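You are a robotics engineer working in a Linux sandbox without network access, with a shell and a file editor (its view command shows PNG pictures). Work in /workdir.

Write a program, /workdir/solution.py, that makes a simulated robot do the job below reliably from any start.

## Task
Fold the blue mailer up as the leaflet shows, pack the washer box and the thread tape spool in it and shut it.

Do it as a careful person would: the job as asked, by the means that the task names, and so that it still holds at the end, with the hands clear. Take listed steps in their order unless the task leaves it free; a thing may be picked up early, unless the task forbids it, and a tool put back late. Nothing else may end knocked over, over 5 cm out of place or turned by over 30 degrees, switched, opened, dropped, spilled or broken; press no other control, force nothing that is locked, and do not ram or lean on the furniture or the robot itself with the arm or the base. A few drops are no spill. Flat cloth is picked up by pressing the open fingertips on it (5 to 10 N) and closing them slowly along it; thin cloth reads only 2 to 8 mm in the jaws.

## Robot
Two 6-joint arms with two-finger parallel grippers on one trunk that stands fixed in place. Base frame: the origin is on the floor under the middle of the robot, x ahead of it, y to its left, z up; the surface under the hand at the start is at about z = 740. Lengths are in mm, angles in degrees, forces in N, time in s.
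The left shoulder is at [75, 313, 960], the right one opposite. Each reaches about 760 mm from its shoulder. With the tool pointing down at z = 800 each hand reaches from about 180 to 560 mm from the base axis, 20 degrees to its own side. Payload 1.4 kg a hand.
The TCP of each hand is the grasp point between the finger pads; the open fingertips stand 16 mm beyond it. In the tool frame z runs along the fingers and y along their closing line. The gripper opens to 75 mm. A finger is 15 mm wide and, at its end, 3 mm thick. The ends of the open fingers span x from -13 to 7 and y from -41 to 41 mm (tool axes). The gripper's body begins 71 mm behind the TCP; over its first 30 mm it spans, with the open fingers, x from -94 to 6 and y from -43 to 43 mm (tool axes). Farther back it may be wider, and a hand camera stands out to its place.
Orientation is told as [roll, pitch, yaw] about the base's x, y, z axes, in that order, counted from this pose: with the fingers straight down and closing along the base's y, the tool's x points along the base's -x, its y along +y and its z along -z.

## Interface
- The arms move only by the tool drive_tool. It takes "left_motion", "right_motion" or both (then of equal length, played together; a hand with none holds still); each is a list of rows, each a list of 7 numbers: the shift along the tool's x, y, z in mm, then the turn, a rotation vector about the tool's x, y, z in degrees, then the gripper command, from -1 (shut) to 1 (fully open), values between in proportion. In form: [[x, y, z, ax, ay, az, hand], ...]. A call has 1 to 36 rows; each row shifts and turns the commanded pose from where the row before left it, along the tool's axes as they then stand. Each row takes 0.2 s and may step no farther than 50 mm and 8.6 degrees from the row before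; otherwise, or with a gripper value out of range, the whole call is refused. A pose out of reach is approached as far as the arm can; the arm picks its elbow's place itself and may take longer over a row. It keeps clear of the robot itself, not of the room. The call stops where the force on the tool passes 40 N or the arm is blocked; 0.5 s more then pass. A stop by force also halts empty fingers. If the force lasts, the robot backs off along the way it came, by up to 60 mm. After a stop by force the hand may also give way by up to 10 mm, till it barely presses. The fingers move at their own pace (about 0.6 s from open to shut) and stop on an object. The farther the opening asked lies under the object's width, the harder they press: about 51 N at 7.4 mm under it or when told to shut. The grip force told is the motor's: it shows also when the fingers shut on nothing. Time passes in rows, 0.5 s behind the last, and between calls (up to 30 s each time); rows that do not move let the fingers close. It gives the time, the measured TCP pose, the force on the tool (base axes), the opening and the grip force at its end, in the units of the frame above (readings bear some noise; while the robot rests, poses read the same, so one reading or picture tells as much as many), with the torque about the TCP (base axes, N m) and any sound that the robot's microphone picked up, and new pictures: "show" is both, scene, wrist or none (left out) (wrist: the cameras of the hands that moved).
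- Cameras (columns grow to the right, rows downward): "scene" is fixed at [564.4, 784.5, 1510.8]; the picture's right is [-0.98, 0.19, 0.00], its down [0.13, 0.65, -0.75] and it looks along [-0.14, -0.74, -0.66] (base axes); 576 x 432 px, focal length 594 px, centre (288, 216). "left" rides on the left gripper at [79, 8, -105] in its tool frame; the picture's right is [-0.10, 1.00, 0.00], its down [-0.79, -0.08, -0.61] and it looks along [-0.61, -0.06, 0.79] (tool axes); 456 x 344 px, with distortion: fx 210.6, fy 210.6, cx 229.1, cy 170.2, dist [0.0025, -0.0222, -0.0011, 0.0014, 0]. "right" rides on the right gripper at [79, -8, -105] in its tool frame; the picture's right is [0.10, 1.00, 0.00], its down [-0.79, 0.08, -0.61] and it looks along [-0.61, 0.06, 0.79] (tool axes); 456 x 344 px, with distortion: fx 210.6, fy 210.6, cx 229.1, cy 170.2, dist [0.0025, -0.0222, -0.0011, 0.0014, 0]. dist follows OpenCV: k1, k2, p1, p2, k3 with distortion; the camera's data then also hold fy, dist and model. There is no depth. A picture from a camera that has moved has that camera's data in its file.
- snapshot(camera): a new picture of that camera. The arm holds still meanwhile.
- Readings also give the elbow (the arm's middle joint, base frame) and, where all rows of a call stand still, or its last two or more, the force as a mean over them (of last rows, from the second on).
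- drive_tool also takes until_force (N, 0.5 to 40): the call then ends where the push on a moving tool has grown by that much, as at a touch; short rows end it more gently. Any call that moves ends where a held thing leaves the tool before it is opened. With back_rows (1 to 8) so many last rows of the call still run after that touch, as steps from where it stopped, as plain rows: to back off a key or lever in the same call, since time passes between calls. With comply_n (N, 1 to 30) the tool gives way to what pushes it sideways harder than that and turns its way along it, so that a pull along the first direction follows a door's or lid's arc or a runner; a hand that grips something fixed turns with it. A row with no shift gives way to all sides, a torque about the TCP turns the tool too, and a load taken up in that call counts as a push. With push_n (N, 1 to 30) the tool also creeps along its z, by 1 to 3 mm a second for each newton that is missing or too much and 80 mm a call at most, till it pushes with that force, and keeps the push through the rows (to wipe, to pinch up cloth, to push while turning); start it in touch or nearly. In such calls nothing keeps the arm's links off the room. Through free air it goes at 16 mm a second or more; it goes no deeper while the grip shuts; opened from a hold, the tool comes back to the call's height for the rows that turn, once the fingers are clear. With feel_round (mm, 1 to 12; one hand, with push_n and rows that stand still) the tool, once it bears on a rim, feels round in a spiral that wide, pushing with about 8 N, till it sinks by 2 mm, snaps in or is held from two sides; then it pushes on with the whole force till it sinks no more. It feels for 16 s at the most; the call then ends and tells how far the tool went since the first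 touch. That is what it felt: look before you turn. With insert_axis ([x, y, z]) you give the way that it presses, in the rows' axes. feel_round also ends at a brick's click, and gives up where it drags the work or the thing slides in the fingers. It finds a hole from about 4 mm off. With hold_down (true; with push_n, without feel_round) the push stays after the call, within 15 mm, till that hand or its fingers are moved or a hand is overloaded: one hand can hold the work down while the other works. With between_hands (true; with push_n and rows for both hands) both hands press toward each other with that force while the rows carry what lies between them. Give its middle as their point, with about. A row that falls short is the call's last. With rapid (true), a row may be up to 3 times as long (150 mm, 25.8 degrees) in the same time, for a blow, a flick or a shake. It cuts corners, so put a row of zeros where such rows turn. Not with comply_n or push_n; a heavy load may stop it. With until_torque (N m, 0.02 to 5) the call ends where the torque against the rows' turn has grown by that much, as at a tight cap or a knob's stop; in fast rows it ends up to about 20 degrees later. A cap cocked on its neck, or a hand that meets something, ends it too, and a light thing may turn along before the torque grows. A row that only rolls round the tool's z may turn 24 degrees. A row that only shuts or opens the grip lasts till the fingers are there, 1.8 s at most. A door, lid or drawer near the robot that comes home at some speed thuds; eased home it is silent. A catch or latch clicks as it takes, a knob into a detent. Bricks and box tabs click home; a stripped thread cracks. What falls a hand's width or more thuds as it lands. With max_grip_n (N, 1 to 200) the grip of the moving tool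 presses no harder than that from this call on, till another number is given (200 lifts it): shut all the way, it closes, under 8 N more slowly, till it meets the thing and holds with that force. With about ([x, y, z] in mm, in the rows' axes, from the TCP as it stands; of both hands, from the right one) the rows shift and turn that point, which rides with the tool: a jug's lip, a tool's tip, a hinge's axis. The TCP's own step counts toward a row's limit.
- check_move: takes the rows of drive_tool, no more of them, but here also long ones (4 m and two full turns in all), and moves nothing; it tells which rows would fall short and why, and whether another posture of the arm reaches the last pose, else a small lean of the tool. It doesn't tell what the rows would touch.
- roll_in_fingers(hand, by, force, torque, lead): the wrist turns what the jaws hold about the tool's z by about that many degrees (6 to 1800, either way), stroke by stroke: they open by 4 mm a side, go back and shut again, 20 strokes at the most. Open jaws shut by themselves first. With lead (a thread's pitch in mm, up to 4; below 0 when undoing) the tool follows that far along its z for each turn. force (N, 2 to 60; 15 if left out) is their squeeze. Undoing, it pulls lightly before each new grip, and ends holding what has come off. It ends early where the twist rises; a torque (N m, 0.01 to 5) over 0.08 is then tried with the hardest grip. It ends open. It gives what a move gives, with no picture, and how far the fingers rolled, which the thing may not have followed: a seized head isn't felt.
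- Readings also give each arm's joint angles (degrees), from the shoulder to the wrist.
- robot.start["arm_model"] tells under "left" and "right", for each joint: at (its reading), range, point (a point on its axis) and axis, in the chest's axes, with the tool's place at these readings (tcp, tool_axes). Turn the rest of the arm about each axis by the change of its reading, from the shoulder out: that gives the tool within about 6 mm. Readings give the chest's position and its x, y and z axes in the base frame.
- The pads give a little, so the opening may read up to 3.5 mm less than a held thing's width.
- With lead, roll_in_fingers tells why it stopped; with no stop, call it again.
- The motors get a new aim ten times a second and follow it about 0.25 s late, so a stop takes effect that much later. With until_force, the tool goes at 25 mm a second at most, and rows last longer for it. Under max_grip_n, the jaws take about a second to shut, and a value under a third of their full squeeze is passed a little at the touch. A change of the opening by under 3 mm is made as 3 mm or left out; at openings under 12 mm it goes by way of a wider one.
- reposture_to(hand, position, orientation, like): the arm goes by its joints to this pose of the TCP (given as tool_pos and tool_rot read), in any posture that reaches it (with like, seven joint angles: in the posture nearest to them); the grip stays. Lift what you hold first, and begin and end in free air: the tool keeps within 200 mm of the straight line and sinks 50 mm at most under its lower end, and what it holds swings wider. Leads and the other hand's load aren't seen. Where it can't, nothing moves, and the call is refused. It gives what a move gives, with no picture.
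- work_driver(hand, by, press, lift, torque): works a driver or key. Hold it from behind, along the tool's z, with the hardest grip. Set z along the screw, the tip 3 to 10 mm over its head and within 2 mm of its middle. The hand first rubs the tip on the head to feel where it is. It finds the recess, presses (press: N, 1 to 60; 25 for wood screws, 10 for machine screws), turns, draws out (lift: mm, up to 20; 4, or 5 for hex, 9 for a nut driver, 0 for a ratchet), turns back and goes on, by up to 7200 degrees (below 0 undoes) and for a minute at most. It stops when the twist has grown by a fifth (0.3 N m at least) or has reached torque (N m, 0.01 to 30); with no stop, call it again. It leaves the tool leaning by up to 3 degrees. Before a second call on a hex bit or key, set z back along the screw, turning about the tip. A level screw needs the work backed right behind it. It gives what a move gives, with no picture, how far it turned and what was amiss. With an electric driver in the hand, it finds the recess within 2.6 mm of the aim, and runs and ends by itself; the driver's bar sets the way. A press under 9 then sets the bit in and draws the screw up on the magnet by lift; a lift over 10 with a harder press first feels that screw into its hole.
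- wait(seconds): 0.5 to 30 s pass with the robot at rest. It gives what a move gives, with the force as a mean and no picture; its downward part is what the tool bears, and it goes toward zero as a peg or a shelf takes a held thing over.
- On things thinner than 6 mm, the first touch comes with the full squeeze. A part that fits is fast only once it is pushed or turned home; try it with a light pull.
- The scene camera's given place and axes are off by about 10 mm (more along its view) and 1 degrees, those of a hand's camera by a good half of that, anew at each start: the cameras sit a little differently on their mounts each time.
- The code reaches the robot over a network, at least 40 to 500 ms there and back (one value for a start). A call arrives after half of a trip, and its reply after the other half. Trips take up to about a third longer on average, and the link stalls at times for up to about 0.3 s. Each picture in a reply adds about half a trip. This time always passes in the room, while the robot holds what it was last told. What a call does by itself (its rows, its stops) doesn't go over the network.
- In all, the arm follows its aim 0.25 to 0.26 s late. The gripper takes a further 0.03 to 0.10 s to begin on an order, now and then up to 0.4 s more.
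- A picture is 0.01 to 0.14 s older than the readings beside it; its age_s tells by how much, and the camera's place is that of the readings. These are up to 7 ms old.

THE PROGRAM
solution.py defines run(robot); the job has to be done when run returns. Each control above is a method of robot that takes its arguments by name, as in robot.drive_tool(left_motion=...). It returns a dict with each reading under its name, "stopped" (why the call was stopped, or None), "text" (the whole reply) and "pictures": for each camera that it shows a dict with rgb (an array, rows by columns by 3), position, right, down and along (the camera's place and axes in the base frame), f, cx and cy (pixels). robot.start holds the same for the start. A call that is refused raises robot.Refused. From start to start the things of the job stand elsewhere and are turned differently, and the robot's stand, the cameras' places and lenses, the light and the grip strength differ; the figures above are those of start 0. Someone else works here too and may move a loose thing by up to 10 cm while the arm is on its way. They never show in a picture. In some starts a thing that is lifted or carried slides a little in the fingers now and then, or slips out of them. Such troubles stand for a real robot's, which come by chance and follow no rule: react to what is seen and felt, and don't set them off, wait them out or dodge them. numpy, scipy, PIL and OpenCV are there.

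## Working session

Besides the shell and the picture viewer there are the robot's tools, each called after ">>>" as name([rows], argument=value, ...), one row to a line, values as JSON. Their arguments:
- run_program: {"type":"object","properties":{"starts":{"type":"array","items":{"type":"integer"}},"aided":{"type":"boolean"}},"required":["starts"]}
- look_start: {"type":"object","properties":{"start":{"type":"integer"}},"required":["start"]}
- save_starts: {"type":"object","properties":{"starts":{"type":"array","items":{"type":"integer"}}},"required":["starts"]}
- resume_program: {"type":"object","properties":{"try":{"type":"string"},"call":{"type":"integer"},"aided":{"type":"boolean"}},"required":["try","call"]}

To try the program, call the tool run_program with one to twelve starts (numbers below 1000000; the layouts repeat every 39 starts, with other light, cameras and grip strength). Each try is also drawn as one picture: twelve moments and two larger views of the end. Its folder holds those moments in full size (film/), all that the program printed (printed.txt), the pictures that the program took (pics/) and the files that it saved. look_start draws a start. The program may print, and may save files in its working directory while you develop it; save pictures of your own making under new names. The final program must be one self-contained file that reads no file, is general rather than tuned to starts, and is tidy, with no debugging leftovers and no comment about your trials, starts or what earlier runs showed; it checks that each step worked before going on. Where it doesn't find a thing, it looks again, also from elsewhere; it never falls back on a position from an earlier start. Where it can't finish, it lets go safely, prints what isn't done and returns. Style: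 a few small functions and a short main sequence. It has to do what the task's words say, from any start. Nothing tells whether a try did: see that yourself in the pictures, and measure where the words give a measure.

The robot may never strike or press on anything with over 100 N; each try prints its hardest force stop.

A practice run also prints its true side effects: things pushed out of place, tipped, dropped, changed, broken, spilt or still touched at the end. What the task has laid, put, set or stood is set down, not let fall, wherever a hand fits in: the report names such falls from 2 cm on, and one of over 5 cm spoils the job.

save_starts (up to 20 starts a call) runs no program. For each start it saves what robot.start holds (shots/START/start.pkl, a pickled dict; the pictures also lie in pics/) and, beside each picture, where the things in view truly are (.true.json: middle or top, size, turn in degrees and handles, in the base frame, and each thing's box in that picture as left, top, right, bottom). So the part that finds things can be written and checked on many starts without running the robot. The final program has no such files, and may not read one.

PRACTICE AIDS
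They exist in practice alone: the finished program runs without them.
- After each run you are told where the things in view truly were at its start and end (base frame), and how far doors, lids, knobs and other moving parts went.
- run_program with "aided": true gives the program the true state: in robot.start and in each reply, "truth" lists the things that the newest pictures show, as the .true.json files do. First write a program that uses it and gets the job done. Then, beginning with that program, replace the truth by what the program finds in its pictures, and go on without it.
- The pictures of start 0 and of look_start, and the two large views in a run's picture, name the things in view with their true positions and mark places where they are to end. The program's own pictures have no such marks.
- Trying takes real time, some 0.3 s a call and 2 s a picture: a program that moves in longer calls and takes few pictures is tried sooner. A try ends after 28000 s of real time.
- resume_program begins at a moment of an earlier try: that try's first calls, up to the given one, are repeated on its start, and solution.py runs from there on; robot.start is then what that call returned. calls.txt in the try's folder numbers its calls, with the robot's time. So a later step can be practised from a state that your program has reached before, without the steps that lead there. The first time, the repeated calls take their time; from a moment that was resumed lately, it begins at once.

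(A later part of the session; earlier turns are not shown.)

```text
truly, at the start (base frame, mm): blue mailer middle [519.0, -269.0, 741.0], turned 121.0 degrees; washer box middle [595.0, 117.0, 749.0], turned 22.0 degrees; blue mailer inside top [515.0, -271.0, 743.0], turned 121.0 degrees; thread tape spool middle [679.0, -20.0, 748.0], turned 55.0 degrees; blue mailer right lid wing middle [327.0, -271.0, 741.0], turned to 0.0 degrees (shut 90.0, open 0.0); blue mailer right back ear middle [393.0, -218.0, 741.0], turned to 0.0 degrees (shut 90.0, open 0.0); blue mailer lid middle [378.0, -354.0, 741.0], turned to -0.0 degrees (shut 90.0, open 0.0); blue mailer back wall middle [448.0, -312.0, 741.0], turned to -0.0 degrees (shut 90.0, open 0.0); blue mailer tuck flap middle [312.0, -395.0, 741.0], turned to -0.0 degrees (shut 90.0, open 0.0); blue mailer right outer wall middle [458.0, -168.0, 741.0], turned to -0.0 degrees (shut 90.0, open 0.0); blue mailer right wall top middle [441.0, -141.0, 741.0], turned to 0.0 degrees (shut 90.0, open 0.0); blue mailer right inner wall middle [424.0, -114.0, 741.0], turned to 0.0 degrees (shut 90.0, open 0.0); blue mailer left lid wing middle [429.0, -439.0, 741.0], turned to 0.0 degrees (shut 90.0, open 0.0); blue mailer left back ear middle [505.0, -404.0, 741.0], turned to 0.0 degrees (shut 90.0, open 0.0); blue mailer right front ear middle [532.0, -134.0, 741.0], turned to -0.0 degrees (shut 90.0, open 0.0); blue mailer front wall middle [589.0, -226.0, 741.0], turned to 0.0 degrees (shut 90.0, open 0.0)
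truly, at the end (base frame, mm): blue mailer left wall top middle [415.0, 15.0, 799.0], turned to 92.6 degrees (shut 90.0, open 0.0); blue mailer right wall top middle [389.0, -154.0, 799.0], turned to 92.8 degrees (shut 90.0, open 0.0); blue mailer left outer wall middle [416.0, 18.0, 771.0], turned to 89.5 degrees (shut 90.0, open 0.0); blue mailer left lid wing middle [415.0, 6.0, 776.0], turned to 91.2 degrees (shut 90.0, open 0.0); blue mailer left inner wall middle [415.0, 11.0, 771.0], turned to 86.7 degrees (shut 90.0, open 0.0); blue mailer right outer wall middle [388.0, -157.0, 771.0], turned to 89.5 degrees (shut 90.0, open 0.0); blue mailer right inner wall middle [389.0, -150.0, 771.0], turned to 86.5 degrees (shut 90.0, open 0.0); blue mailer right lid wing middle [391.0, -144.0, 776.0], turned to 95.2 degrees (shut 90.0, open 0.0); blue mailer lid middle [402.0, -70.0, 797.0], turned to 91.3 degrees (shut 90.0, open 0.0); blue mailer front wall middle [348.0, -61.0, 770.0], turned to 89.2 degrees (shut 90.0, open 0.0); blue mailer back wall middle [455.0, -78.0, 771.0], turned to 91.2 degrees (shut 90.0, open 0.0)
truly, parts that move: blue mailer right lid wing turns from 90 (shut) to 0 (open) degrees: 0 at the start, -1.4 to 165.9 on the way, 95.2 at the end; blue mailer right back ear turns from 90 (shut) to 0 (open) degrees: 0 at the start, -4.2 to 154.7 on the way, 89.5 at the end; blue mailer lid turns from 90 (shut) to 0 (open) degrees: -0 at the start, -1.1 to 91.4 on the way, 91.3 at the end; blue mailer back wall turns from 90 (shut) to 0 (open) degrees: -0 at the start, -0 to 137.9 on the way, 91.2 at the end; blue mailer tuck flap turns from 90 (shut) to 0 (open) degrees: -0 at the start, -1.4 to 120 on the way, 88.2 at the end; blue mailer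 right outer wall turns from 90 (shut) to 0 (open) degrees: -0 at the start, -0.1 to 90.4 on the way, 89.5 at the end; blue mailer right wall top turns from 90 (shut) to 0 (open) degrees: 0 at the start, -0.2 to 99.1 on the way, 92.8 at the end; blue mailer right inner wall turns from 90 (shut) to 0 (open) degrees: 0 at the start, 0 to 110.6 on the way, 86.5 at the end
The mailer is folded, packed and shut.

start 356: the program ran to its end; ended at 691 s after 229 calls; force stops 0; side effects: none; picture: runs/108_start356/film.png
truly, at the start (base frame, mm): blue mailer middle [301.0, -83.0, 741.0], turned -118.0 degrees; washer box middle [473.0, 161.0, 749.0], turned -131.0 degrees; blue mailer inside top [305.0, -85.0, 743.0], turned -118.0 degrees; thread tape spool middle [521.0, 74.0, 748.0], turned 30.0 degrees; blue mailer back wall middle [375.0, -121.0, 741.0], turned to -0.0 degrees (shut 90.0, open 0.0); blue mailer right back ear middle [324.0, -217.0, 741.0], turned to 0.0 degrees (shut 90.0, open 0.0); blue mailer lid middle [447.0, -159.0, 741.0], turned to -0.0 degrees (shut 90.0, open 0.0); blue mailer right lid wing middle [403.0, -246.0, 741.0], turned to 0.0 degrees (shut 90.0, open 0.0); blue mailer right outer wall middle [247.0, -187.0, 741.0], turned to -0.0 degrees (shut 90.0, open 0.0); blue mailer right wall top middle [232.0, -216.0, 741.0], turned to 0.0 degrees (shut 90.0, open 0.0); blue mailer left back ear middle [424.0, -24.0, 741.0], turned to 0.0 degrees (shut 90.0, open 0.0); blue mailer left lid wing middle [493.0, -72.0, 741.0], turned to 0.0 degrees (shut 90.0, open 0.0); blue mailer tuck flap middle [516.0, -195.0, 741.0], turned to -0.0 degrees (shut 90.0, open 0.0); blue mailer right inner wall middle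 [218.0, -244.0, 741.0], turned to 0.0 degrees (shut 90.0, open 0.0); blue mailer front wall middle [228.0, -44.0, 741.0], turned to 0.0 degrees (shut 90.0, open 0.0); blue mailer right front ear middle [179.0, -141.0, 741.0], turned to -0.0 degrees (shut 90.0, open 0.0)
truly, at the end (base frame, mm): blue mailer right wall top middle [378.0, -42.0, 799.0], turned to 93.2 degrees (shut 90.0, open 0.0); blue mailer left wall top middle [380.0, 128.0, 799.0], turned to 92.6 degrees (shut 90.0, open 0.0); blue mailer right outer wall middle [378.0, -46.0, 771.0], turned to 89.5 degrees (shut 90.0, open 0.0); blue mailer left outer wall middle [380.0, 131.0, 771.0], turned to 89.5 degrees (shut 90.0, open 0.0); blue mailer right inner wall middle [378.0, -39.0, 771.0], turned to 86.1 degrees (shut 90.0, open 0.0); blue mailer right lid wing middle [379.0, -33.0, 776.0], turned to 94.0 degrees (shut 90.0, open 0.0); blue mailer left inner wall middle [380.0, 124.0, 771.0], turned to 86.7 degrees (shut 90.0, open 0.0); blue mailer left lid wing middle [380.0, 118.0, 776.0], turned to 93.3 degrees (shut 90.0, open 0.0); blue mailer lid middle [379.0, 43.0, 797.0], turned to 91.4 degrees (shut 90.0, open 0.0); blue mailer front wall middle [325.0, 43.0, 770.0], turned to 89.3 degrees (shut 90.0, open 0.0); blue mailer back wall middle [432.0, 42.0, 771.0], turned to 91.2 degrees (shut 90.0, open 0.0); leaflet middle [553.0, -400.0, 873.0], turned -136.0 degrees; yellow dish towel middle [727.0, -8.0, 769.0], its own corners [[770.0, -126.0, 746.0], [733.0, -24.0, 741.0], [706.0, 81.0, 741.0], [792.0, 14.0, 741.0]], 16% lying open
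truly, parts that move: blue mailer back wall turns from 90 (shut) to 0 (open) degrees: -0 at the start, -0 to 137.6 on the way, 91.2 at the end; blue mailer right back ear turns from 90 (shut) to 0 (open) degrees: 0 at the start, -3.6 to 152.6 on the way, 89.5 at the end; blue mailer lid turns from 90 (shut) to 0 (open) degrees: -0 at the start, -1.6 to 91.4 on the way, 91.4 at the end; blue mailer right lid wing turns from 90 (shut) to 0 (open) degrees: 0 at the start, -1.8 to 159.2 on the way, 94 at the end; blue mailer right outer wall turns from 90 (shut) to 0 (open) degrees: -0 at the start, -0 to 90.4 on the way, 89.5 at the end; blue mailer right wall top turns from 90 (shut) to 0 (open) degrees: 0 at the start, -0.1 to 99 on the way, 93.2 at the end; blue mailer left back ear turns from 90 (shut) to 0 (open) degrees: 0 at the start, -1.2 to 152 on the way, 89.5 at the end; blue mailer left lid wing turns from 90 (shut) to 0 (open) degrees: 0 at the start, -1.2 to 163.8 on the way, 93.3 at the end
The mailer is folded, packed and shut.

start 357: the program ran to its end; ended at 685 s after 237 calls; force stops 0; side effects: none; picture: runs/108_start357/film.png
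truly, at the start (base frame, mm): blue mailer middle [299.0, -219.0, 741.0], turned -46.0 degrees; washer box middle [492.0, 168.0, 749.0], turned 30.0 degrees; blue mailer inside top [302.0, -216.0, 743.0], turned -46.0 degrees; thread tape spool middle [506.0, 47.0, 748.0], turned 63.0 degrees; blue mailer front wall middle [239.0, -277.0, 741.0], turned to 0.0 degrees (shut 90.0, open 0.0); blue mailer back wall middle [359.0, -162.0, 741.0], turned to -0.0 degrees (shut 90.0, open 0.0); blue mailer right outer wall middle [380.0, -304.0, 741.0], turned to -0.0 degrees (shut 90.0, open 0.0); blue mailer right front ear middle [315.0, -354.0, 741.0], turned to -0.0 degrees (shut 90.0, open 0.0); blue mailer right back ear middle [433.0, -241.0, 741.0], turned to 0.0 degrees (shut 90.0, open 0.0); blue mailer right wall top middle [403.0, -327.0, 741.0], turned to 0.0 degrees (shut 90.0, open 0.0); blue mailer left outer wall middle [217.0, -135.0, 741.0], turned to -0.0 degrees (shut 90.0, open 0.0); blue mailer left front ear middle [165.0, -198.0, 741.0], turned to -0.0 degrees (shut 90.0, open 0.0); blue mailer right inner wall middle [425.0, -350.0, 741.0], turned to 0.0 degrees (shut 90.0, open 0.0); blue mailer left back ear middle [282.0, -84.0, 741.0], turned to 0.0 degrees (shut 90.0, open 0.0); blue mailer lid middle [417.0, -105.0, 741.0], turned to -0.0 degrees (shut 90.0, open 0.0); blue mailer left wall top middle [195.0, -111.0, 741.0], turned to 0.0 degrees (shut 90.0, open 0.0)
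truly, at the end (base frame, mm): blue mailer left wall top middle [374.0, 103.0, 799.0], turned to 92.5 degrees (shut 90.0, open 0.0); blue mailer right wall top middle [357.0, -67.0, 799.0], turned to 92.8 degrees (shut 90.0, open 0.0); blue mailer left outer wall middle [375.0, 106.0, 771.0], turned to 89.5 degrees (shut 90.0, open 0.0); blue mailer right outer wall middle [356.0, -70.0, 771.0], turned to 89.5 degrees (shut 90.0, open 0.0); blue mailer left inner wall middle [374.0, 99.0, 771.0], turned to 86.8 degrees (shut 90.0, open 0.0); blue mailer left lid wing middle [374.0, 93.0, 776.0], turned to 94.5 degrees (shut 90.0, open 0.0); blue mailer right inner wall middle [357.0, -63.0, 771.0], turned to 86.5 degrees (shut 90.0, open 0.0); blue mailer right lid wing middle [359.0, -57.0, 776.0], turned to 95.2 degrees (shut 90.0, open 0.0); blue mailer lid middle [366.0, 18.0, 797.0], turned to 91.3 degrees (shut 90.0, open 0.0); blue mailer front wall middle [311.0, 24.0, 770.0], turned to 89.2 degrees (shut 90.0, open 0.0); blue mailer back wall middle [419.0, 13.0, 771.0], turned to 91.2 degrees (shut 90.0, open 0.0); leaflet middle [621.0, -348.0, 873.0], turned -120.0 degrees; yellow dish towel middle [727.0, -8.0, 769.0], its own corners [[770.0, -126.0, 746.0], [733.0, -24.0, 741.0], [706.0, 81.0, 741.0], [792.0, 14.0, 741.0]], 16% lying open
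truly, parts that move: blue mailer front wall turns from 90 (shut) to 0 (open) degrees: 0 at the start, 0 to 137.6 on the way, 89.2 at the end; blue mailer back wall turns from 90 (shut) to 0 (open) degrees: -0 at the start, -0 to 137.4 on the way, 91.2 at the end; blue mailer right outer wall turns from 90 (shut) to 0 (open) degrees: -0 at the start, -0 to 90.4 on the way, 89.5 at the end; blue mailer right front ear turns from 90 (shut) to 0 (open) degrees: -0 at the start, -3.8 to 154.2 on the way, 89.5 at the end; blue mailer right back ear turns from 90 (shut) to 0 (open) degrees: 0 at the start, -4.1 to 151.5 on the way, 89.5 at the end; blue mailer right wall top turns from 90 (shut) to 0 (open) degrees: 0 at the start, -0.2 to 99.2 on the way, 92.8 at the end; blue mailer left outer wall turns from 90 (shut) to 0 (open) degrees: -0 at the start, -0 to 90.4 on the way, 89.5 at the end; blue mailer left front ear turns from 90 (shut) to 0 (open) degrees: -0 at the start, -3.8 to 143.8 on the way, 89.5 at the end
The mailer is folded, packed and shut.

start 358: the program ran to its end; ended at 603 s after 224 calls; force stops 0; side effects: none; picture: runs/108_start358/film.png
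truly, at the start (base frame, mm): blue mailer middle [354.0, -116.0, 741.0], turned -115.0 degrees; washer box middle [561.0, 156.0, 749.0], turned 29.0 degrees; blue mailer inside top [357.0, -118.0, 743.0], turned -115.0 degrees; thread tape spool middle [671.0, 116.0, 748.0], turned 45.0 degrees; blue mailer back wall middle [429.0, -151.0, 741.0], turned to -0.0 degrees (shut 90.0, open 0.0); blue mailer right outer wall middle [304.0, -223.0, 741.0], turned to -0.0 degrees (shut 90.0, open 0.0); blue mailer right back ear middle [382.0, -249.0, 741.0], turned to 0.0 degrees (shut 90.0, open 0.0); blue mailer right wall top middle [290.0, -252.0, 741.0], turned to 0.0 degrees (shut 90.0, open 0.0); blue mailer front wall middle [279.0, -81.0, 741.0], turned to 0.0 degrees (shut 90.0, open 0.0); blue mailer right front ear middle [234.0, -180.0, 741.0], turned to -0.0 degrees (shut 90.0, open 0.0); blue mailer right inner wall middle [277.0, -281.0, 741.0], turned to 0.0 degrees (shut 90.0, open 0.0); blue mailer lid middle [503.0, -186.0, 741.0], turned to -0.0 degrees (shut 90.0, open 0.0); blue mailer right lid wing middle [462.0, -275.0, 741.0], turned to 0.0 degrees (shut 90.0, open 0.0); blue mailer left outer wall middle [404.0, -10.0, 741.0], turned to -0.0 degrees (shut 90.0, open 0.0); blue mailer left back ear middle [474.0, -52.0, 741.0], turned to 0.0 degrees (shut 90.0, open 0.0); blue mailer left front ear middle [326.0, 17.0, 741.0], turned to -0.0 degrees (shut 90.0, open 0.0)
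truly, at the end (base frame, mm): blue mailer right wall top middle [396.0, -92.0, 799.0], turned to 92.9 degrees (shut 90.0, open 0.0); blue mailer left wall top middle [400.0, 79.0, 799.0], turned to 92.5 degrees (shut 90.0, open 0.0); blue mailer right outer wall middle [396.0, -95.0, 771.0], turned to 89.5 degrees (shut 90.0, open 0.0); blue mailer left outer wall middle [400.0, 82.0, 771.0], turned to 89.5 degrees (shut 90.0, open 0.0); blue mailer right inner wall middle [396.0, -88.0, 771.0], turned to 86.4 degrees (shut 90.0, open 0.0); blue mailer right lid wing middle [397.0, -82.0, 776.0], turned to 94.4 degrees (shut 90.0, open 0.0); blue mailer left inner wall middle [400.0, 75.0, 771.0], turned to 86.8 degrees (shut 90.0, open 0.0); blue mailer left lid wing middle [401.0, 69.0, 776.0], turned to 94.2 degrees (shut 90.0, open 0.0); blue mailer lid middle [398.0, -7.0, 797.0], turned to 91.4 degrees (shut 90.0, open 0.0); blue mailer front wall middle [344.0, -5.0, 770.0], turned to 89.3 degrees (shut 90.0, open 0.0); blue mailer back wall middle [451.0, -8.0, 771.0], turned to 91.1 degrees (shut 90.0, open 0.0); leaflet middle [742.0, -364.0, 873.0], turned -147.0 degrees
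truly, parts that move: blue mailer back wall turns from 90 (shut) to 0 (open) degrees: -0 at the start, -0 to 137.3 on the way, 91.1 at the end; blue mailer right outer wall turns from 90 (shut) to 0 (open) degrees: -0 at the start, -0 to 90.5 on the way, 89.5 at the end; blue mailer right back ear turns from 90 (shut) to 0 (open) degrees: 0 at the start, -3.3 to 151.2 on the way, 89.5 at the end; blue mailer right wall top turns from 90 (shut) to 0 (open) degrees: 0 at the start, -0.2 to 98.5 on the way, 92.9 at the end; blue mailer front wall turns from 90 (shut) to 0 (open) degrees: 0 at the start, 0 to 137.7 on the way, 89.3 at the end; blue mailer right front ear turns from 90 (shut) to 0 (open) degrees: -0 at the start, -4.1 to 152.3 on the way, 89.5 at the end; blue mailer right inner wall turns from 90 (shut) to 0 (open) degrees: 0 at the start, 0 to 110.4 on the way, 86.4 at the end; blue mailer lid turns from 90 (shut) to 0 (open) degrees: -0 at the start, -1.1 to 91.4 on the way, 91.4 at the end
The mailer is folded, packed and shut.

start 359: the program ran to its end; ended at 721 s after 238 calls; force stops 0; side effects: none; picture: runs/108_start359/film.png
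truly, at the start (base frame, mm): blue mailer middle [454.0, -163.0, 741.0], turned 119.0 degrees; washer box middle [559.0, 99.0, 749.0], turned -47.0 degrees; blue mailer inside top [451.0, -165.0, 743.0], turned 119.0 degrees; thread tape spool middle [618.0, -4.0, 748.0], turned 59.0 degrees; blue mailer lid middle [311.0, -243.0, 741.0], turned to -0.0 degrees (shut 90.0, open 0.0); blue mailer back wall middle [382.0, -203.0, 741.0], turned to -0.0 degrees (shut 90.0, open 0.0); blue mailer right lid wing middle [262.0, -158.0, 741.0], turned to 0.0 degrees (shut 90.0, open 0.0); blue mailer tuck flap middle [244.0, -282.0, 741.0], turned to -0.0 degrees (shut 90.0, open 0.0); blue mailer right back ear middle [330.0, -108.0, 741.0], turned to 0.0 degrees (shut 90.0, open 0.0); blue mailer left lid wing middle [359.0, -329.0, 741.0], turned to 0.0 degrees (shut 90.0, open 0.0); blue mailer left back ear middle [437.0, -297.0, 741.0], turned to 0.0 degrees (shut 90.0, open 0.0); blue mailer right outer wall middle [397.0, -60.0, 741.0], turned to -0.0 degrees (shut 90.0, open 0.0); blue mailer left outer wall middle [512.0, -265.0, 741.0], turned to -0.0 degrees (shut 90.0, open 0.0); blue mailer right wall top middle [381.0, -32.0, 741.0], turned to 0.0 degrees (shut 90.0, open 0.0); blue mailer left wall top middle [528.0, -293.0, 741.0], turned to 0.0 degrees (shut 90.0, open 0.0); blue mailer right inner wall middle [365.0, -4.0, 741.0], turned to 0.0 degrees (shut 90.0, open 0.0)
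truly, at the end (base frame, mm): blue mailer left wall top middle [409.0, 83.0, 799.0], turned to 92.4 degrees (shut 90.0, open 0.0); blue mailer right wall top middle [405.0, -87.0, 799.0], turned to 92.8 degrees (shut 90.0, open 0.0); blue mailer left outer wall middle [409.0, 87.0, 771.0], turned to 89.5 degrees (shut 90.0, open 0.0); blue mailer left inner wall middle [409.0, 80.0, 771.0], turned to 86.9 degrees (shut 90.0, open 0.0); blue mailer left lid wing middle [409.0, 74.0, 776.0], turned to 94.3 degrees (shut 90.0, open 0.0); blue mailer right outer wall middle [404.0, -90.0, 771.0], turned to 89.5 degrees (shut 90.0, open 0.0); blue mailer right inner wall middle [405.0, -83.0, 771.0], turned to 86.5 degrees (shut 90.0, open 0.0); blue mailer right lid wing middle [405.0, -77.0, 776.0], turned to 94.7 degrees (shut 90.0, open 0.0); blue mailer lid middle [407.0, -2.0, 797.0], turned to 91.3 degrees (shut 90.0, open 0.0); blue mailer front wall middle [352.0, 0.0, 770.0], turned to 89.2 degrees (shut 90.0, open 0.0); blue mailer back wall middle [460.0, -3.0, 771.0], turned to 91.2 degrees (shut 90.0, open 0.0)
truly, parts that move: blue mailer lid turns from 90 (shut) to 0 (open) degrees: -0 at the start, -1.6 to 91.3 on the way, 91.3 at the end; blue mailer back wall turns from 90 (shut) to 0 (open) degrees: -0 at the start, -0 to 137.7 on the way, 91.2 at the end; blue mailer right lid wing turns from 90 (shut) to 0 (open) degrees: 0 at the start, -1.6 to 162.4 on the way, 94.7 at the end; blue mailer tuck flap turns from 90 (shut) to 0 (open) degrees: -0 at the start, -1.2 to 119.4 on the way, 88.2 at the end; blue mailer right back ear turns from 90 (shut) to 0 (open) degrees: 0 at the start, -4.9 to 155.8 on the way, 89.5 at the end; blue mailer left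 lid wing turns from 90 (shut) to 0 (open) degrees: 0 at the start, 0 to 160 on the way, 94.3 at the end; blue mailer left back ear turns from 90 (shut) to 0 (open) degrees: 0 at the start, -1.2 to 152.6 on the way, 89.5 at the end; blue mailer right outer wall turns from 90 (shut) to 0 (open) degrees: -0 at the start, -0 to 90.4 on the way, 89.5 at the end
The mailer is folded, packed and shut.

start 360: the program ran to its end; ended at 682 s after 233 calls; force stops 0; side effects: none; picture: runs/108_start360/film.png
truly, at the start (base frame, mm): blue mailer middle [386.0, 10.0, 741.0], turned -135.0 degrees; washer box middle [566.0, 293.0, 749.0], turned -118.0 degrees; blue mailer inside top [389.0, 7.0, 743.0], turned -135.0 degrees; thread tape spool middle [629.0, 184.0, 748.0], turned 45.0 degrees; blue mailer right front ear middle [251.0, -9.0, 741.0], turned to -0.0 degrees (shut 90.0, open 0.0); blue mailer right wall top middle [280.0, -96.0, 741.0], turned to 0.0 degrees (shut 90.0, open 0.0); blue mailer right outer wall middle [303.0, -73.0, 741.0], turned to -0.0 degrees (shut 90.0, open 0.0); blue mailer right inner wall middle [257.0, -118.0, 741.0], turned to 0.0 degrees (shut 90.0, open 0.0); blue mailer left front ear middle [405.0, 145.0, 741.0], turned to -0.0 degrees (shut 90.0, open 0.0); blue mailer right back ear middle [367.0, -124.0, 741.0], turned to 0.0 degrees (shut 90.0, open 0.0); blue mailer front wall middle [327.0, 69.0, 741.0], turned to 0.0 degrees (shut 90.0, open 0.0); blue mailer left outer wall middle [469.0, 93.0, 741.0], turned to -0.0 degrees (shut 90.0, open 0.0); blue mailer left wall top middle [492.0, 116.0, 741.0], turned to 0.0 degrees (shut 90.0, open 0.0); blue mailer back wall middle [445.0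, -49.0, 741.0], turned to -0.0 degrees (shut 90.0, open 0.0); blue mailer left inner wall middle [514.0, 139.0, 741.0], turned to 0.0 degrees (shut 90.0, open 0.0); blue mailer right lid wing middle [433.0, -176.0, 741.0], turned to 0.0 degrees (shut 90.0, open 0.0)
truly, at the end (base frame, mm): blue mailer left wall top middle [367.0, 96.0, 799.0], turned to 92.3 degrees (shut 90.0, open 0.0); blue mailer right wall top middle [353.0, -74.0, 799.0], turned to 92.7 degrees (shut 90.0, open 0.0); blue mailer left outer wall middle [367.0, 99.0, 771.0], turned to 89.5 degrees (shut 90.0, open 0.0); blue mailer left lid wing middle [367.0, 86.0, 776.0], turned to 94.2 degrees (shut 90.0, open 0.0); blue mailer left inner wall middle [366.0, 92.0, 771.0], turned to 87.0 degrees (shut 90.0, open 0.0); blue mailer right outer wall middle [353.0, -77.0, 771.0], turned to 89.5 degrees (shut 90.0, open 0.0); blue mailer right inner wall middle [353.0, -70.0, 771.0], turned to 86.6 degrees (shut 90.0, open 0.0); blue mailer right lid wing middle [354.0, -65.0, 776.0], turned to 93.3 degrees (shut 90.0, open 0.0); blue mailer lid middle [360.0, 11.0, 797.0], turned to 91.4 degrees (shut 90.0, open 0.0); blue mailer front wall middle [306.0, 15.0, 770.0], turned to 89.3 degrees (shut 90.0, open 0.0); blue mailer back wall middle [413.0, 7.0, 771.0], turned to 91.1 degrees (shut 90.0, open 0.0); leaflet middle [696.0, -300.0, 873.0], turned -135.0 degrees
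truly, parts that move: blue mailer right front ear turns from 90 (shut) to 0 (open) degrees: -0 at the start, -4.6 to 156.8 on the way, 89.5 at the end; blue mailer right wall top turns from 90 (shut) to 0 (open) degrees: 0 at the start, -0.3 to 98.1 on the way, 92.7 at the end; blue mailer right outer wall turns from 90 (shut) to 0 (open) degrees: -0 at the start, -0 to 90.4 on the way, 89.5 at the end; blue mailer right inner wall turns from 90 (shut) to 0 (open) degrees: 0 at the start, 0 to 109.4 on the way, 86.6 at the end; blue mailer left front ear turns from 90 (shut) to 0 (open) degrees: -0 at the start, -4.6 to 139.9 on the way, 89.5 at the end; blue mailer right back ear turns from 90 (shut) to 0 (open) degrees: 0 at the start, -3.6 to 152.3 on the way, 89.5 at the end; blue mailer front wall turns from 90 (shut) to 0 (open) degrees: 0 at the start, 0 to 138.1 on the way, 89.3 at the end; blue mailer left outer wall turns from 90 (shut) to 0 (open) degrees: -0 at the start, -0 to 90.4 on the way, 89.5 at the end
The mailer is folded, packed and shut.

start 361: the program ran to its end; ended at 685 s after 231 calls; force stops 0; side effects: none; picture: runs/108_start361/film.png
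truly, at the start (base frame, mm): blue mailer middle [355.0, -5.0, 741.0], turned -106.0 degrees; washer box middle [520.0, 244.0, 749.0], turned 136.0 degrees; blue mailer inside top [359.0, -6.0, 743.0], turned -106.0 degrees; thread tape spool middle [595.0, 122.0, 748.0], turned 8.0 degrees; blue mailer left inner wall middle [406.0, 169.0, 741.0], turned to 0.0 degrees (shut 90.0, open 0.0); blue mailer left front ear middle [307.0, 123.0, 741.0], turned to -0.0 degrees (shut 90.0, open 0.0); blue mailer left wall top middle [397.0, 139.0, 741.0], turned to 0.0 degrees (shut 90.0, open 0.0); blue mailer right front ear middle [246.0, -86.0, 741.0], turned to -0.0 degrees (shut 90.0, open 0.0); blue mailer left outer wall middle [388.0, 108.0, 741.0], turned to -0.0 degrees (shut 90.0, open 0.0); blue mailer front wall middle [276.0, 19.0, 741.0], turned to 0.0 degrees (shut 90.0, open 0.0); blue mailer right outer wall middle [322.0, -117.0, 741.0], turned to -0.0 degrees (shut 90.0, open 0.0); blue mailer right wall top middle [313.0, -149.0, 741.0], turned to 0.0 degrees (shut 90.0, open 0.0); blue mailer right inner wall middle [304.0, -179.0, 741.0], turned to 0.0 degrees (shut 90.0, open 0.0); blue mailer left back ear middle [464.0, 76.0, 741.0], turned to 0.0 degrees (shut 90.0, open 0.0); blue mailer right back ear middle [403.0, -132.0, 741.0], turned to 0.0 degrees (shut 90.0, open 0.0); blue mailer back wall middle [435.0, -28.0, 741.0], turned to -0.0 degrees (shut 90.0, open 0.0)
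truly, at the end (base frame, mm): blue mailer left wall top middle [381.0, 118.0, 799.0], turned to 92.2 degrees (shut 90.0, open 0.0); blue mailer right wall top middle [368.0, -52.0, 799.0], turned to 92.8 degrees (shut 90.0, open 0.0); blue mailer left outer wall middle [381.0, 121.0, 771.0], turned to 89.5 degrees (shut 90.0, open 0.0); blue mailer left inner wall middle [381.0, 114.0, 771.0], turned to 87.1 degrees (shut 90.0, open 0.0); blue mailer left lid wing middle [381.0, 109.0, 776.0], turned to 93.7 degrees (shut 90.0, open 0.0); blue mailer right outer wall middle [368.0, -55.0, 771.0], turned to 89.5 degrees (shut 90.0, open 0.0); blue mailer right inner wall middle [369.0, -48.0, 771.0], turned to 86.5 degrees (shut 90.0, open 0.0); blue mailer right lid wing middle [370.0, -42.0, 776.0], turned to 95.0 degrees (shut 90.0, open 0.0); blue mailer lid middle [375.0, 33.0, 797.0], turned to 91.4 degrees (shut 90.0, open 0.0); blue mailer front wall middle [320.0, 37.0, 770.0], turned to 89.3 degrees (shut 90.0, open 0.0); blue mailer back wall middle [428.0, 29.0, 771.0], turned to 91.1 degrees (shut 90.0, open 0.0); leaflet middle [679.0, -281.0, 873.0], turned -128.0 degrees
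truly, parts that move: blue mailer left inner wall turns from 90 (shut) to 0 (open) degrees: 0 at the start, 0 to 107.9 on the way, 87.1 at the end; blue mailer left front ear turns from 90 (shut) to 0 (open) degrees: -0 at the start, -4.9 to 148.6 on the way, 89.5 at the end; blue mailer left wall top turns from 90 (shut) to 0 (open) degrees: 0 at the start, 0 to 94.2 on the way, 92.2 at the end; blue mailer right front ear turns from 90 (shut) to 0 (open) degrees: -0 at the start, -4.9 to 152.1 on the way, 89.5 at the end; blue mailer left outer wall turns from 90 (shut) to 0 (open) degrees: -0 at the start, -0.4 to 90.5 on the way, 89.5 at the end; blue mailer front wall turns from 90 (shut) to 0 (open) degrees: 0 at the start, 0 to 138.3 on the way, 89.3 at the end; blue mailer right outer wall turns from 90 (shut) to 0 (open) degrees: -0 at the start, -0 to 90.4 on the way, 89.5 at the end; blue mailer right wall top turns from 90 (shut) to 0 (open) degrees: 0 at the start, -0.2 to 98.3 on the way, 92.8 at the end
The mailer is folded, packed and shut.

start 362: the program ran to its end; ended at 634 s after 229 calls; force stops 0; side effects: none; picture: runs/108_start362/film.png
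truly, at the start (base frame, mm): blue mailer middle [315.0, -202.0, 741.0], turned -135.0 degrees; washer box middle [522.0, 64.0, 749.0], turned 63.0 degrees; blue mailer inside top [318.0, -205.0, 743.0], turned -135.0 degrees; thread tape spool middle [559.0, -28.0, 748.0], turned 45.0 degrees; blue mailer right lid wing middle [362.0, -388.0, 741.0], turned to 0.0 degrees (shut 90.0, open 0.0); blue mailer right back ear middle [296.0, -336.0, 741.0], turned to 0.0 degrees (shut 90.0, open 0.0); blue mailer lid middle [431.0, -318.0, 741.0], turned to -0.0 degrees (shut 90.0, open 0.0); blue mailer back wall middle [374.0, -261.0, 741.0], turned to -0.0 degrees (shut 90.0, open 0.0); blue mailer tuck flap middle [486.0, -373.0, 741.0], turned to -0.0 degrees (shut 90.0, open 0.0); blue mailer right outer wall middle [232.0, -285.0, 741.0], turned to -0.0 degrees (shut 90.0, open 0.0); blue mailer right wall top middle [209.0, -308.0, 741.0], turned to 0.0 degrees (shut 90.0, open 0.0); blue mailer left lid wing middle [501.0, -249.0, 741.0], turned to 0.0 degrees (shut 90.0, open 0.0); blue mailer left back ear middle [449.0, -183.0, 741.0], turned to 0.0 degrees (shut 90.0, open 0.0); blue mailer right inner wall middle [187.0, -330.0, 741.0], turned to 0.0 degrees (shut 90.0, open 0.0); blue mailer right front ear middle [180.0, -221.0, 741.0], turned to -0.0 degrees (shut 90.0, open 0.0); blue mailer left outer wall middle [398.0, -119.0, 741.0], turned to -0.0 degrees (shut 90.0, open 0.0)
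truly, at the end (base frame, mm): blue mailer right wall top middle [378.0, -107.0, 799.0], turned to 92.9 degrees (shut 90.0, open 0.0); blue mailer left wall top middle [387.0, 63.0, 799.0], turned to 92.4 degrees (shut 90.0, open 0.0); blue mailer right outer wall middle [378.0, -111.0, 771.0], turned to 89.5 degrees (shut 90.0, open 0.0); blue mailer left outer wall middle [387.0, 66.0, 771.0], turned to 89.5 degrees (shut 90.0, open 0.0); blue mailer right inner wall middle [378.0, -103.0, 771.0], turned to 86.4 degrees (shut 90.0, open 0.0); blue mailer right lid wing middle [379.0, -97.0, 776.0], turned to 94.3 degrees (shut 90.0, open 0.0); blue mailer left inner wall middle [387.0, 59.0, 771.0], turned to 86.8 degrees (shut 90.0, open 0.0); blue mailer left lid wing middle [387.0, 53.0, 776.0], turned to 94.8 degrees (shut 90.0, open 0.0); blue mailer lid middle [383.0, -22.0, 797.0], turned to 91.3 degrees (shut 90.0, open 0.0); blue mailer front wall middle [328.0, -19.0, 770.0], turned to 89.2 degrees (shut 90.0, open 0.0); blue mailer back wall middle [436.0, -25.0, 771.0], turned to 91.2 degrees (shut 90.0, open 0.0); leaflet middle [625.0, -512.0, 873.0], turned -135.0 degrees
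truly, parts that move: blue mailer right lid wing turns from 90 (shut) to 0 (open) degrees: 0 at the start, -1 to 161.9 on the way, 94.3 at the end; blue mailer right back ear turns from 90 (shut) to 0 (open) degrees: 0 at the start, -3.3 to 154 on the way, 89.5 at the end; blue mailer lid turns from 90 (shut) to 0 (open) degrees: -0 at the start, -1.3 to 91.3 on the way, 91.3 at the end; blue mailer back wall turns from 90 (shut) to 0 (open) degrees: -0 at the start, -0 to 137.2 on the way, 91.2 at the end; blue mailer tuck flap turns from 90 (shut) to 0 (open) degrees: -0 at the start, -1.3 to 118.9 on the way, 88.3 at the end; blue mailer right outer wall turns from 90 (shut) to 0 (open) degrees: -0 at the start, -1 to 90.4 on the way, 89.5 at the end; blue mailer right wall top turns from 90 (shut) to 0 (open) degrees: 0 at the start, -0.2 to 99.4 on the way, 92.9 at the end; blue mailer left lid wing turns from 90 (shut) to 0 (open) degrees: 0 at the start, -0.8 to 161.1 on the way, 94.8 at the end
The mailer is folded, packed and shut.

start 363: the program ran to its end; ended at 756 s after 239 calls; force stops 0; side effects: none; picture: runs/108_start363/film.png
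truly, at the start (base frame, mm): blue mailer middle [251.0, -128.0, 741.0], turned -139.0 degrees; washer box middle [430.0, 102.0, 749.0], turned -136.0 degrees; blue mailer inside top [254.0, -131.0, 743.0], turned -139.0 degrees; thread tape spool middle [528.0, 100.0, 748.0], turned 54.0 degrees; blue mailer back wall middle [306.0, -191.0, 741.0], turned to -0.0 degrees (shut 90.0, open 0.0); blue mailer lid middle [359.0, -252.0, 741.0], turned to -0.0 degrees (shut 90.0, open 0.0); blue mailer left back ear middle [387.0, -118.0, 741.0], turned to 0.0 degrees (shut 90.0, open 0.0); blue mailer left lid wing middle [434.0, -188.0, 741.0], turned to 0.0 degrees (shut 90.0, open 0.0); blue mailer left outer wall middle [340.0, -51.0, 741.0], turned to -0.0 degrees (shut 90.0, open 0.0); blue mailer tuck flap middle [410.0, -310.0, 741.0], turned to -0.0 degrees (shut 90.0, open 0.0); blue mailer right lid wing middle [286.0, -317.0, 741.0], turned to 0.0 degrees (shut 90.0, open 0.0); blue mailer right back ear middle [223.0, -261.0, 741.0], turned to 0.0 degrees (shut 90.0, open 0.0); blue mailer left wall top middle [364.0, -29.0, 741.0], turned to 0.0 degrees (shut 90.0, open 0.0); blue mailer left inner wall middle [388.0, -8.0, 741.0], turned to 0.0 degrees (shut 90.0, open 0.0); blue mailer right outer wall middle [163.0, -205.0, 741.0], turned to -0.0 degrees (shut 90.0, open 0.0); blue mailer front wall middle [197.0, -66.0, 741.0], turned to 0.0 degrees (shut 90.0, open 0.0)
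truly, at the end (base frame, mm): blue mailer right wall top middle [403.0, -86.0, 799.0], turned to 93.0 degrees (shut 90.0, open 0.0); blue mailer left wall top middle [408.0, 85.0, 799.0], turned to 92.5 degrees (shut 90.0, open 0.0); blue mailer right outer wall middle [403.0, -89.0, 771.0], turned to 89.5 degrees (shut 90.0, open 0.0); blue mailer left outer wall middle [408.0, 88.0, 771.0], turned to 89.5 degrees (shut 90.0, open 0.0); blue mailer right inner wall middle [403.0, -82.0, 771.0], turned to 86.2 degrees (shut 90.0, open 0.0); blue mailer right lid wing middle [404.0, -77.0, 776.0], turned to 92.8 degrees (shut 90.0, open 0.0); blue mailer left inner wall middle [407.0, 81.0, 771.0], turned to 86.8 degrees (shut 90.0, open 0.0); blue mailer left lid wing middle [408.0, 75.0, 776.0], turned to 92.8 degrees (shut 90.0, open 0.0); blue mailer lid middle [406.0, -1.0, 797.0], turned to 91.3 degrees (shut 90.0, open 0.0); blue mailer front wall middle [351.0, 1.0, 770.0], turned to 89.2 degrees (shut 90.0, open 0.0); blue mailer back wall middle [459.0, -2.0, 771.0], turned to 91.3 degrees (shut 90.0, open 0.0); leaflet middle [622.0, -420.0, 873.0], turned -135.0 degrees; yellow dish towel middle [727.0, -8.0, 769.0], its own corners [[770.0, -126.0, 746.0], [733.0, -24.0, 741.0], [706.0, 81.0, 741.0], [792.0, 14.0, 741.0]], 16% lying open
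truly, parts that move: blue mailer back wall turns from 90 (shut) to 0 (open) degrees: -0 at the start, -0 to 137.4 on the way, 91.3 at the end; blue mailer lid turns from 90 (shut) to 0 (open) degrees: -0 at the start, -1.7 to 91.3 on the way, 91.3 at the end; blue mailer left back ear turns from 90 (shut) to 0 (open) degrees: 0 at the start, -1.2 to 153.8 on the way, 89.5 at the end; blue mailer left lid wing turns from 90 (shut) to 0 (open) degrees: 0 at the start, 0 to 159.5 on the way, 92.8 at the end; blue mailer left outer wall turns from 90 (shut) to 0 (open) degrees: -0 at the start, -0 to 90.5 on the way, 89.5 at the end; blue mailer tuck flap turns from 90 (shut) to 0 (open) degrees: -0 at the start, -1.3 to 128.4 on the way, 88.3 at the end; blue mailer right lid wing turns from 90 (shut) to 0 (open) degrees: 0 at the start, -1.5 to 161.6 on the way, 92.8 at the end; blue mailer right back ear turns from 90 (shut) to 0 (open) degrees: 0 at the start, -3.8 to 152.6 on the way, 89.5 at the end
The mailer is folded, packed and shut.
```

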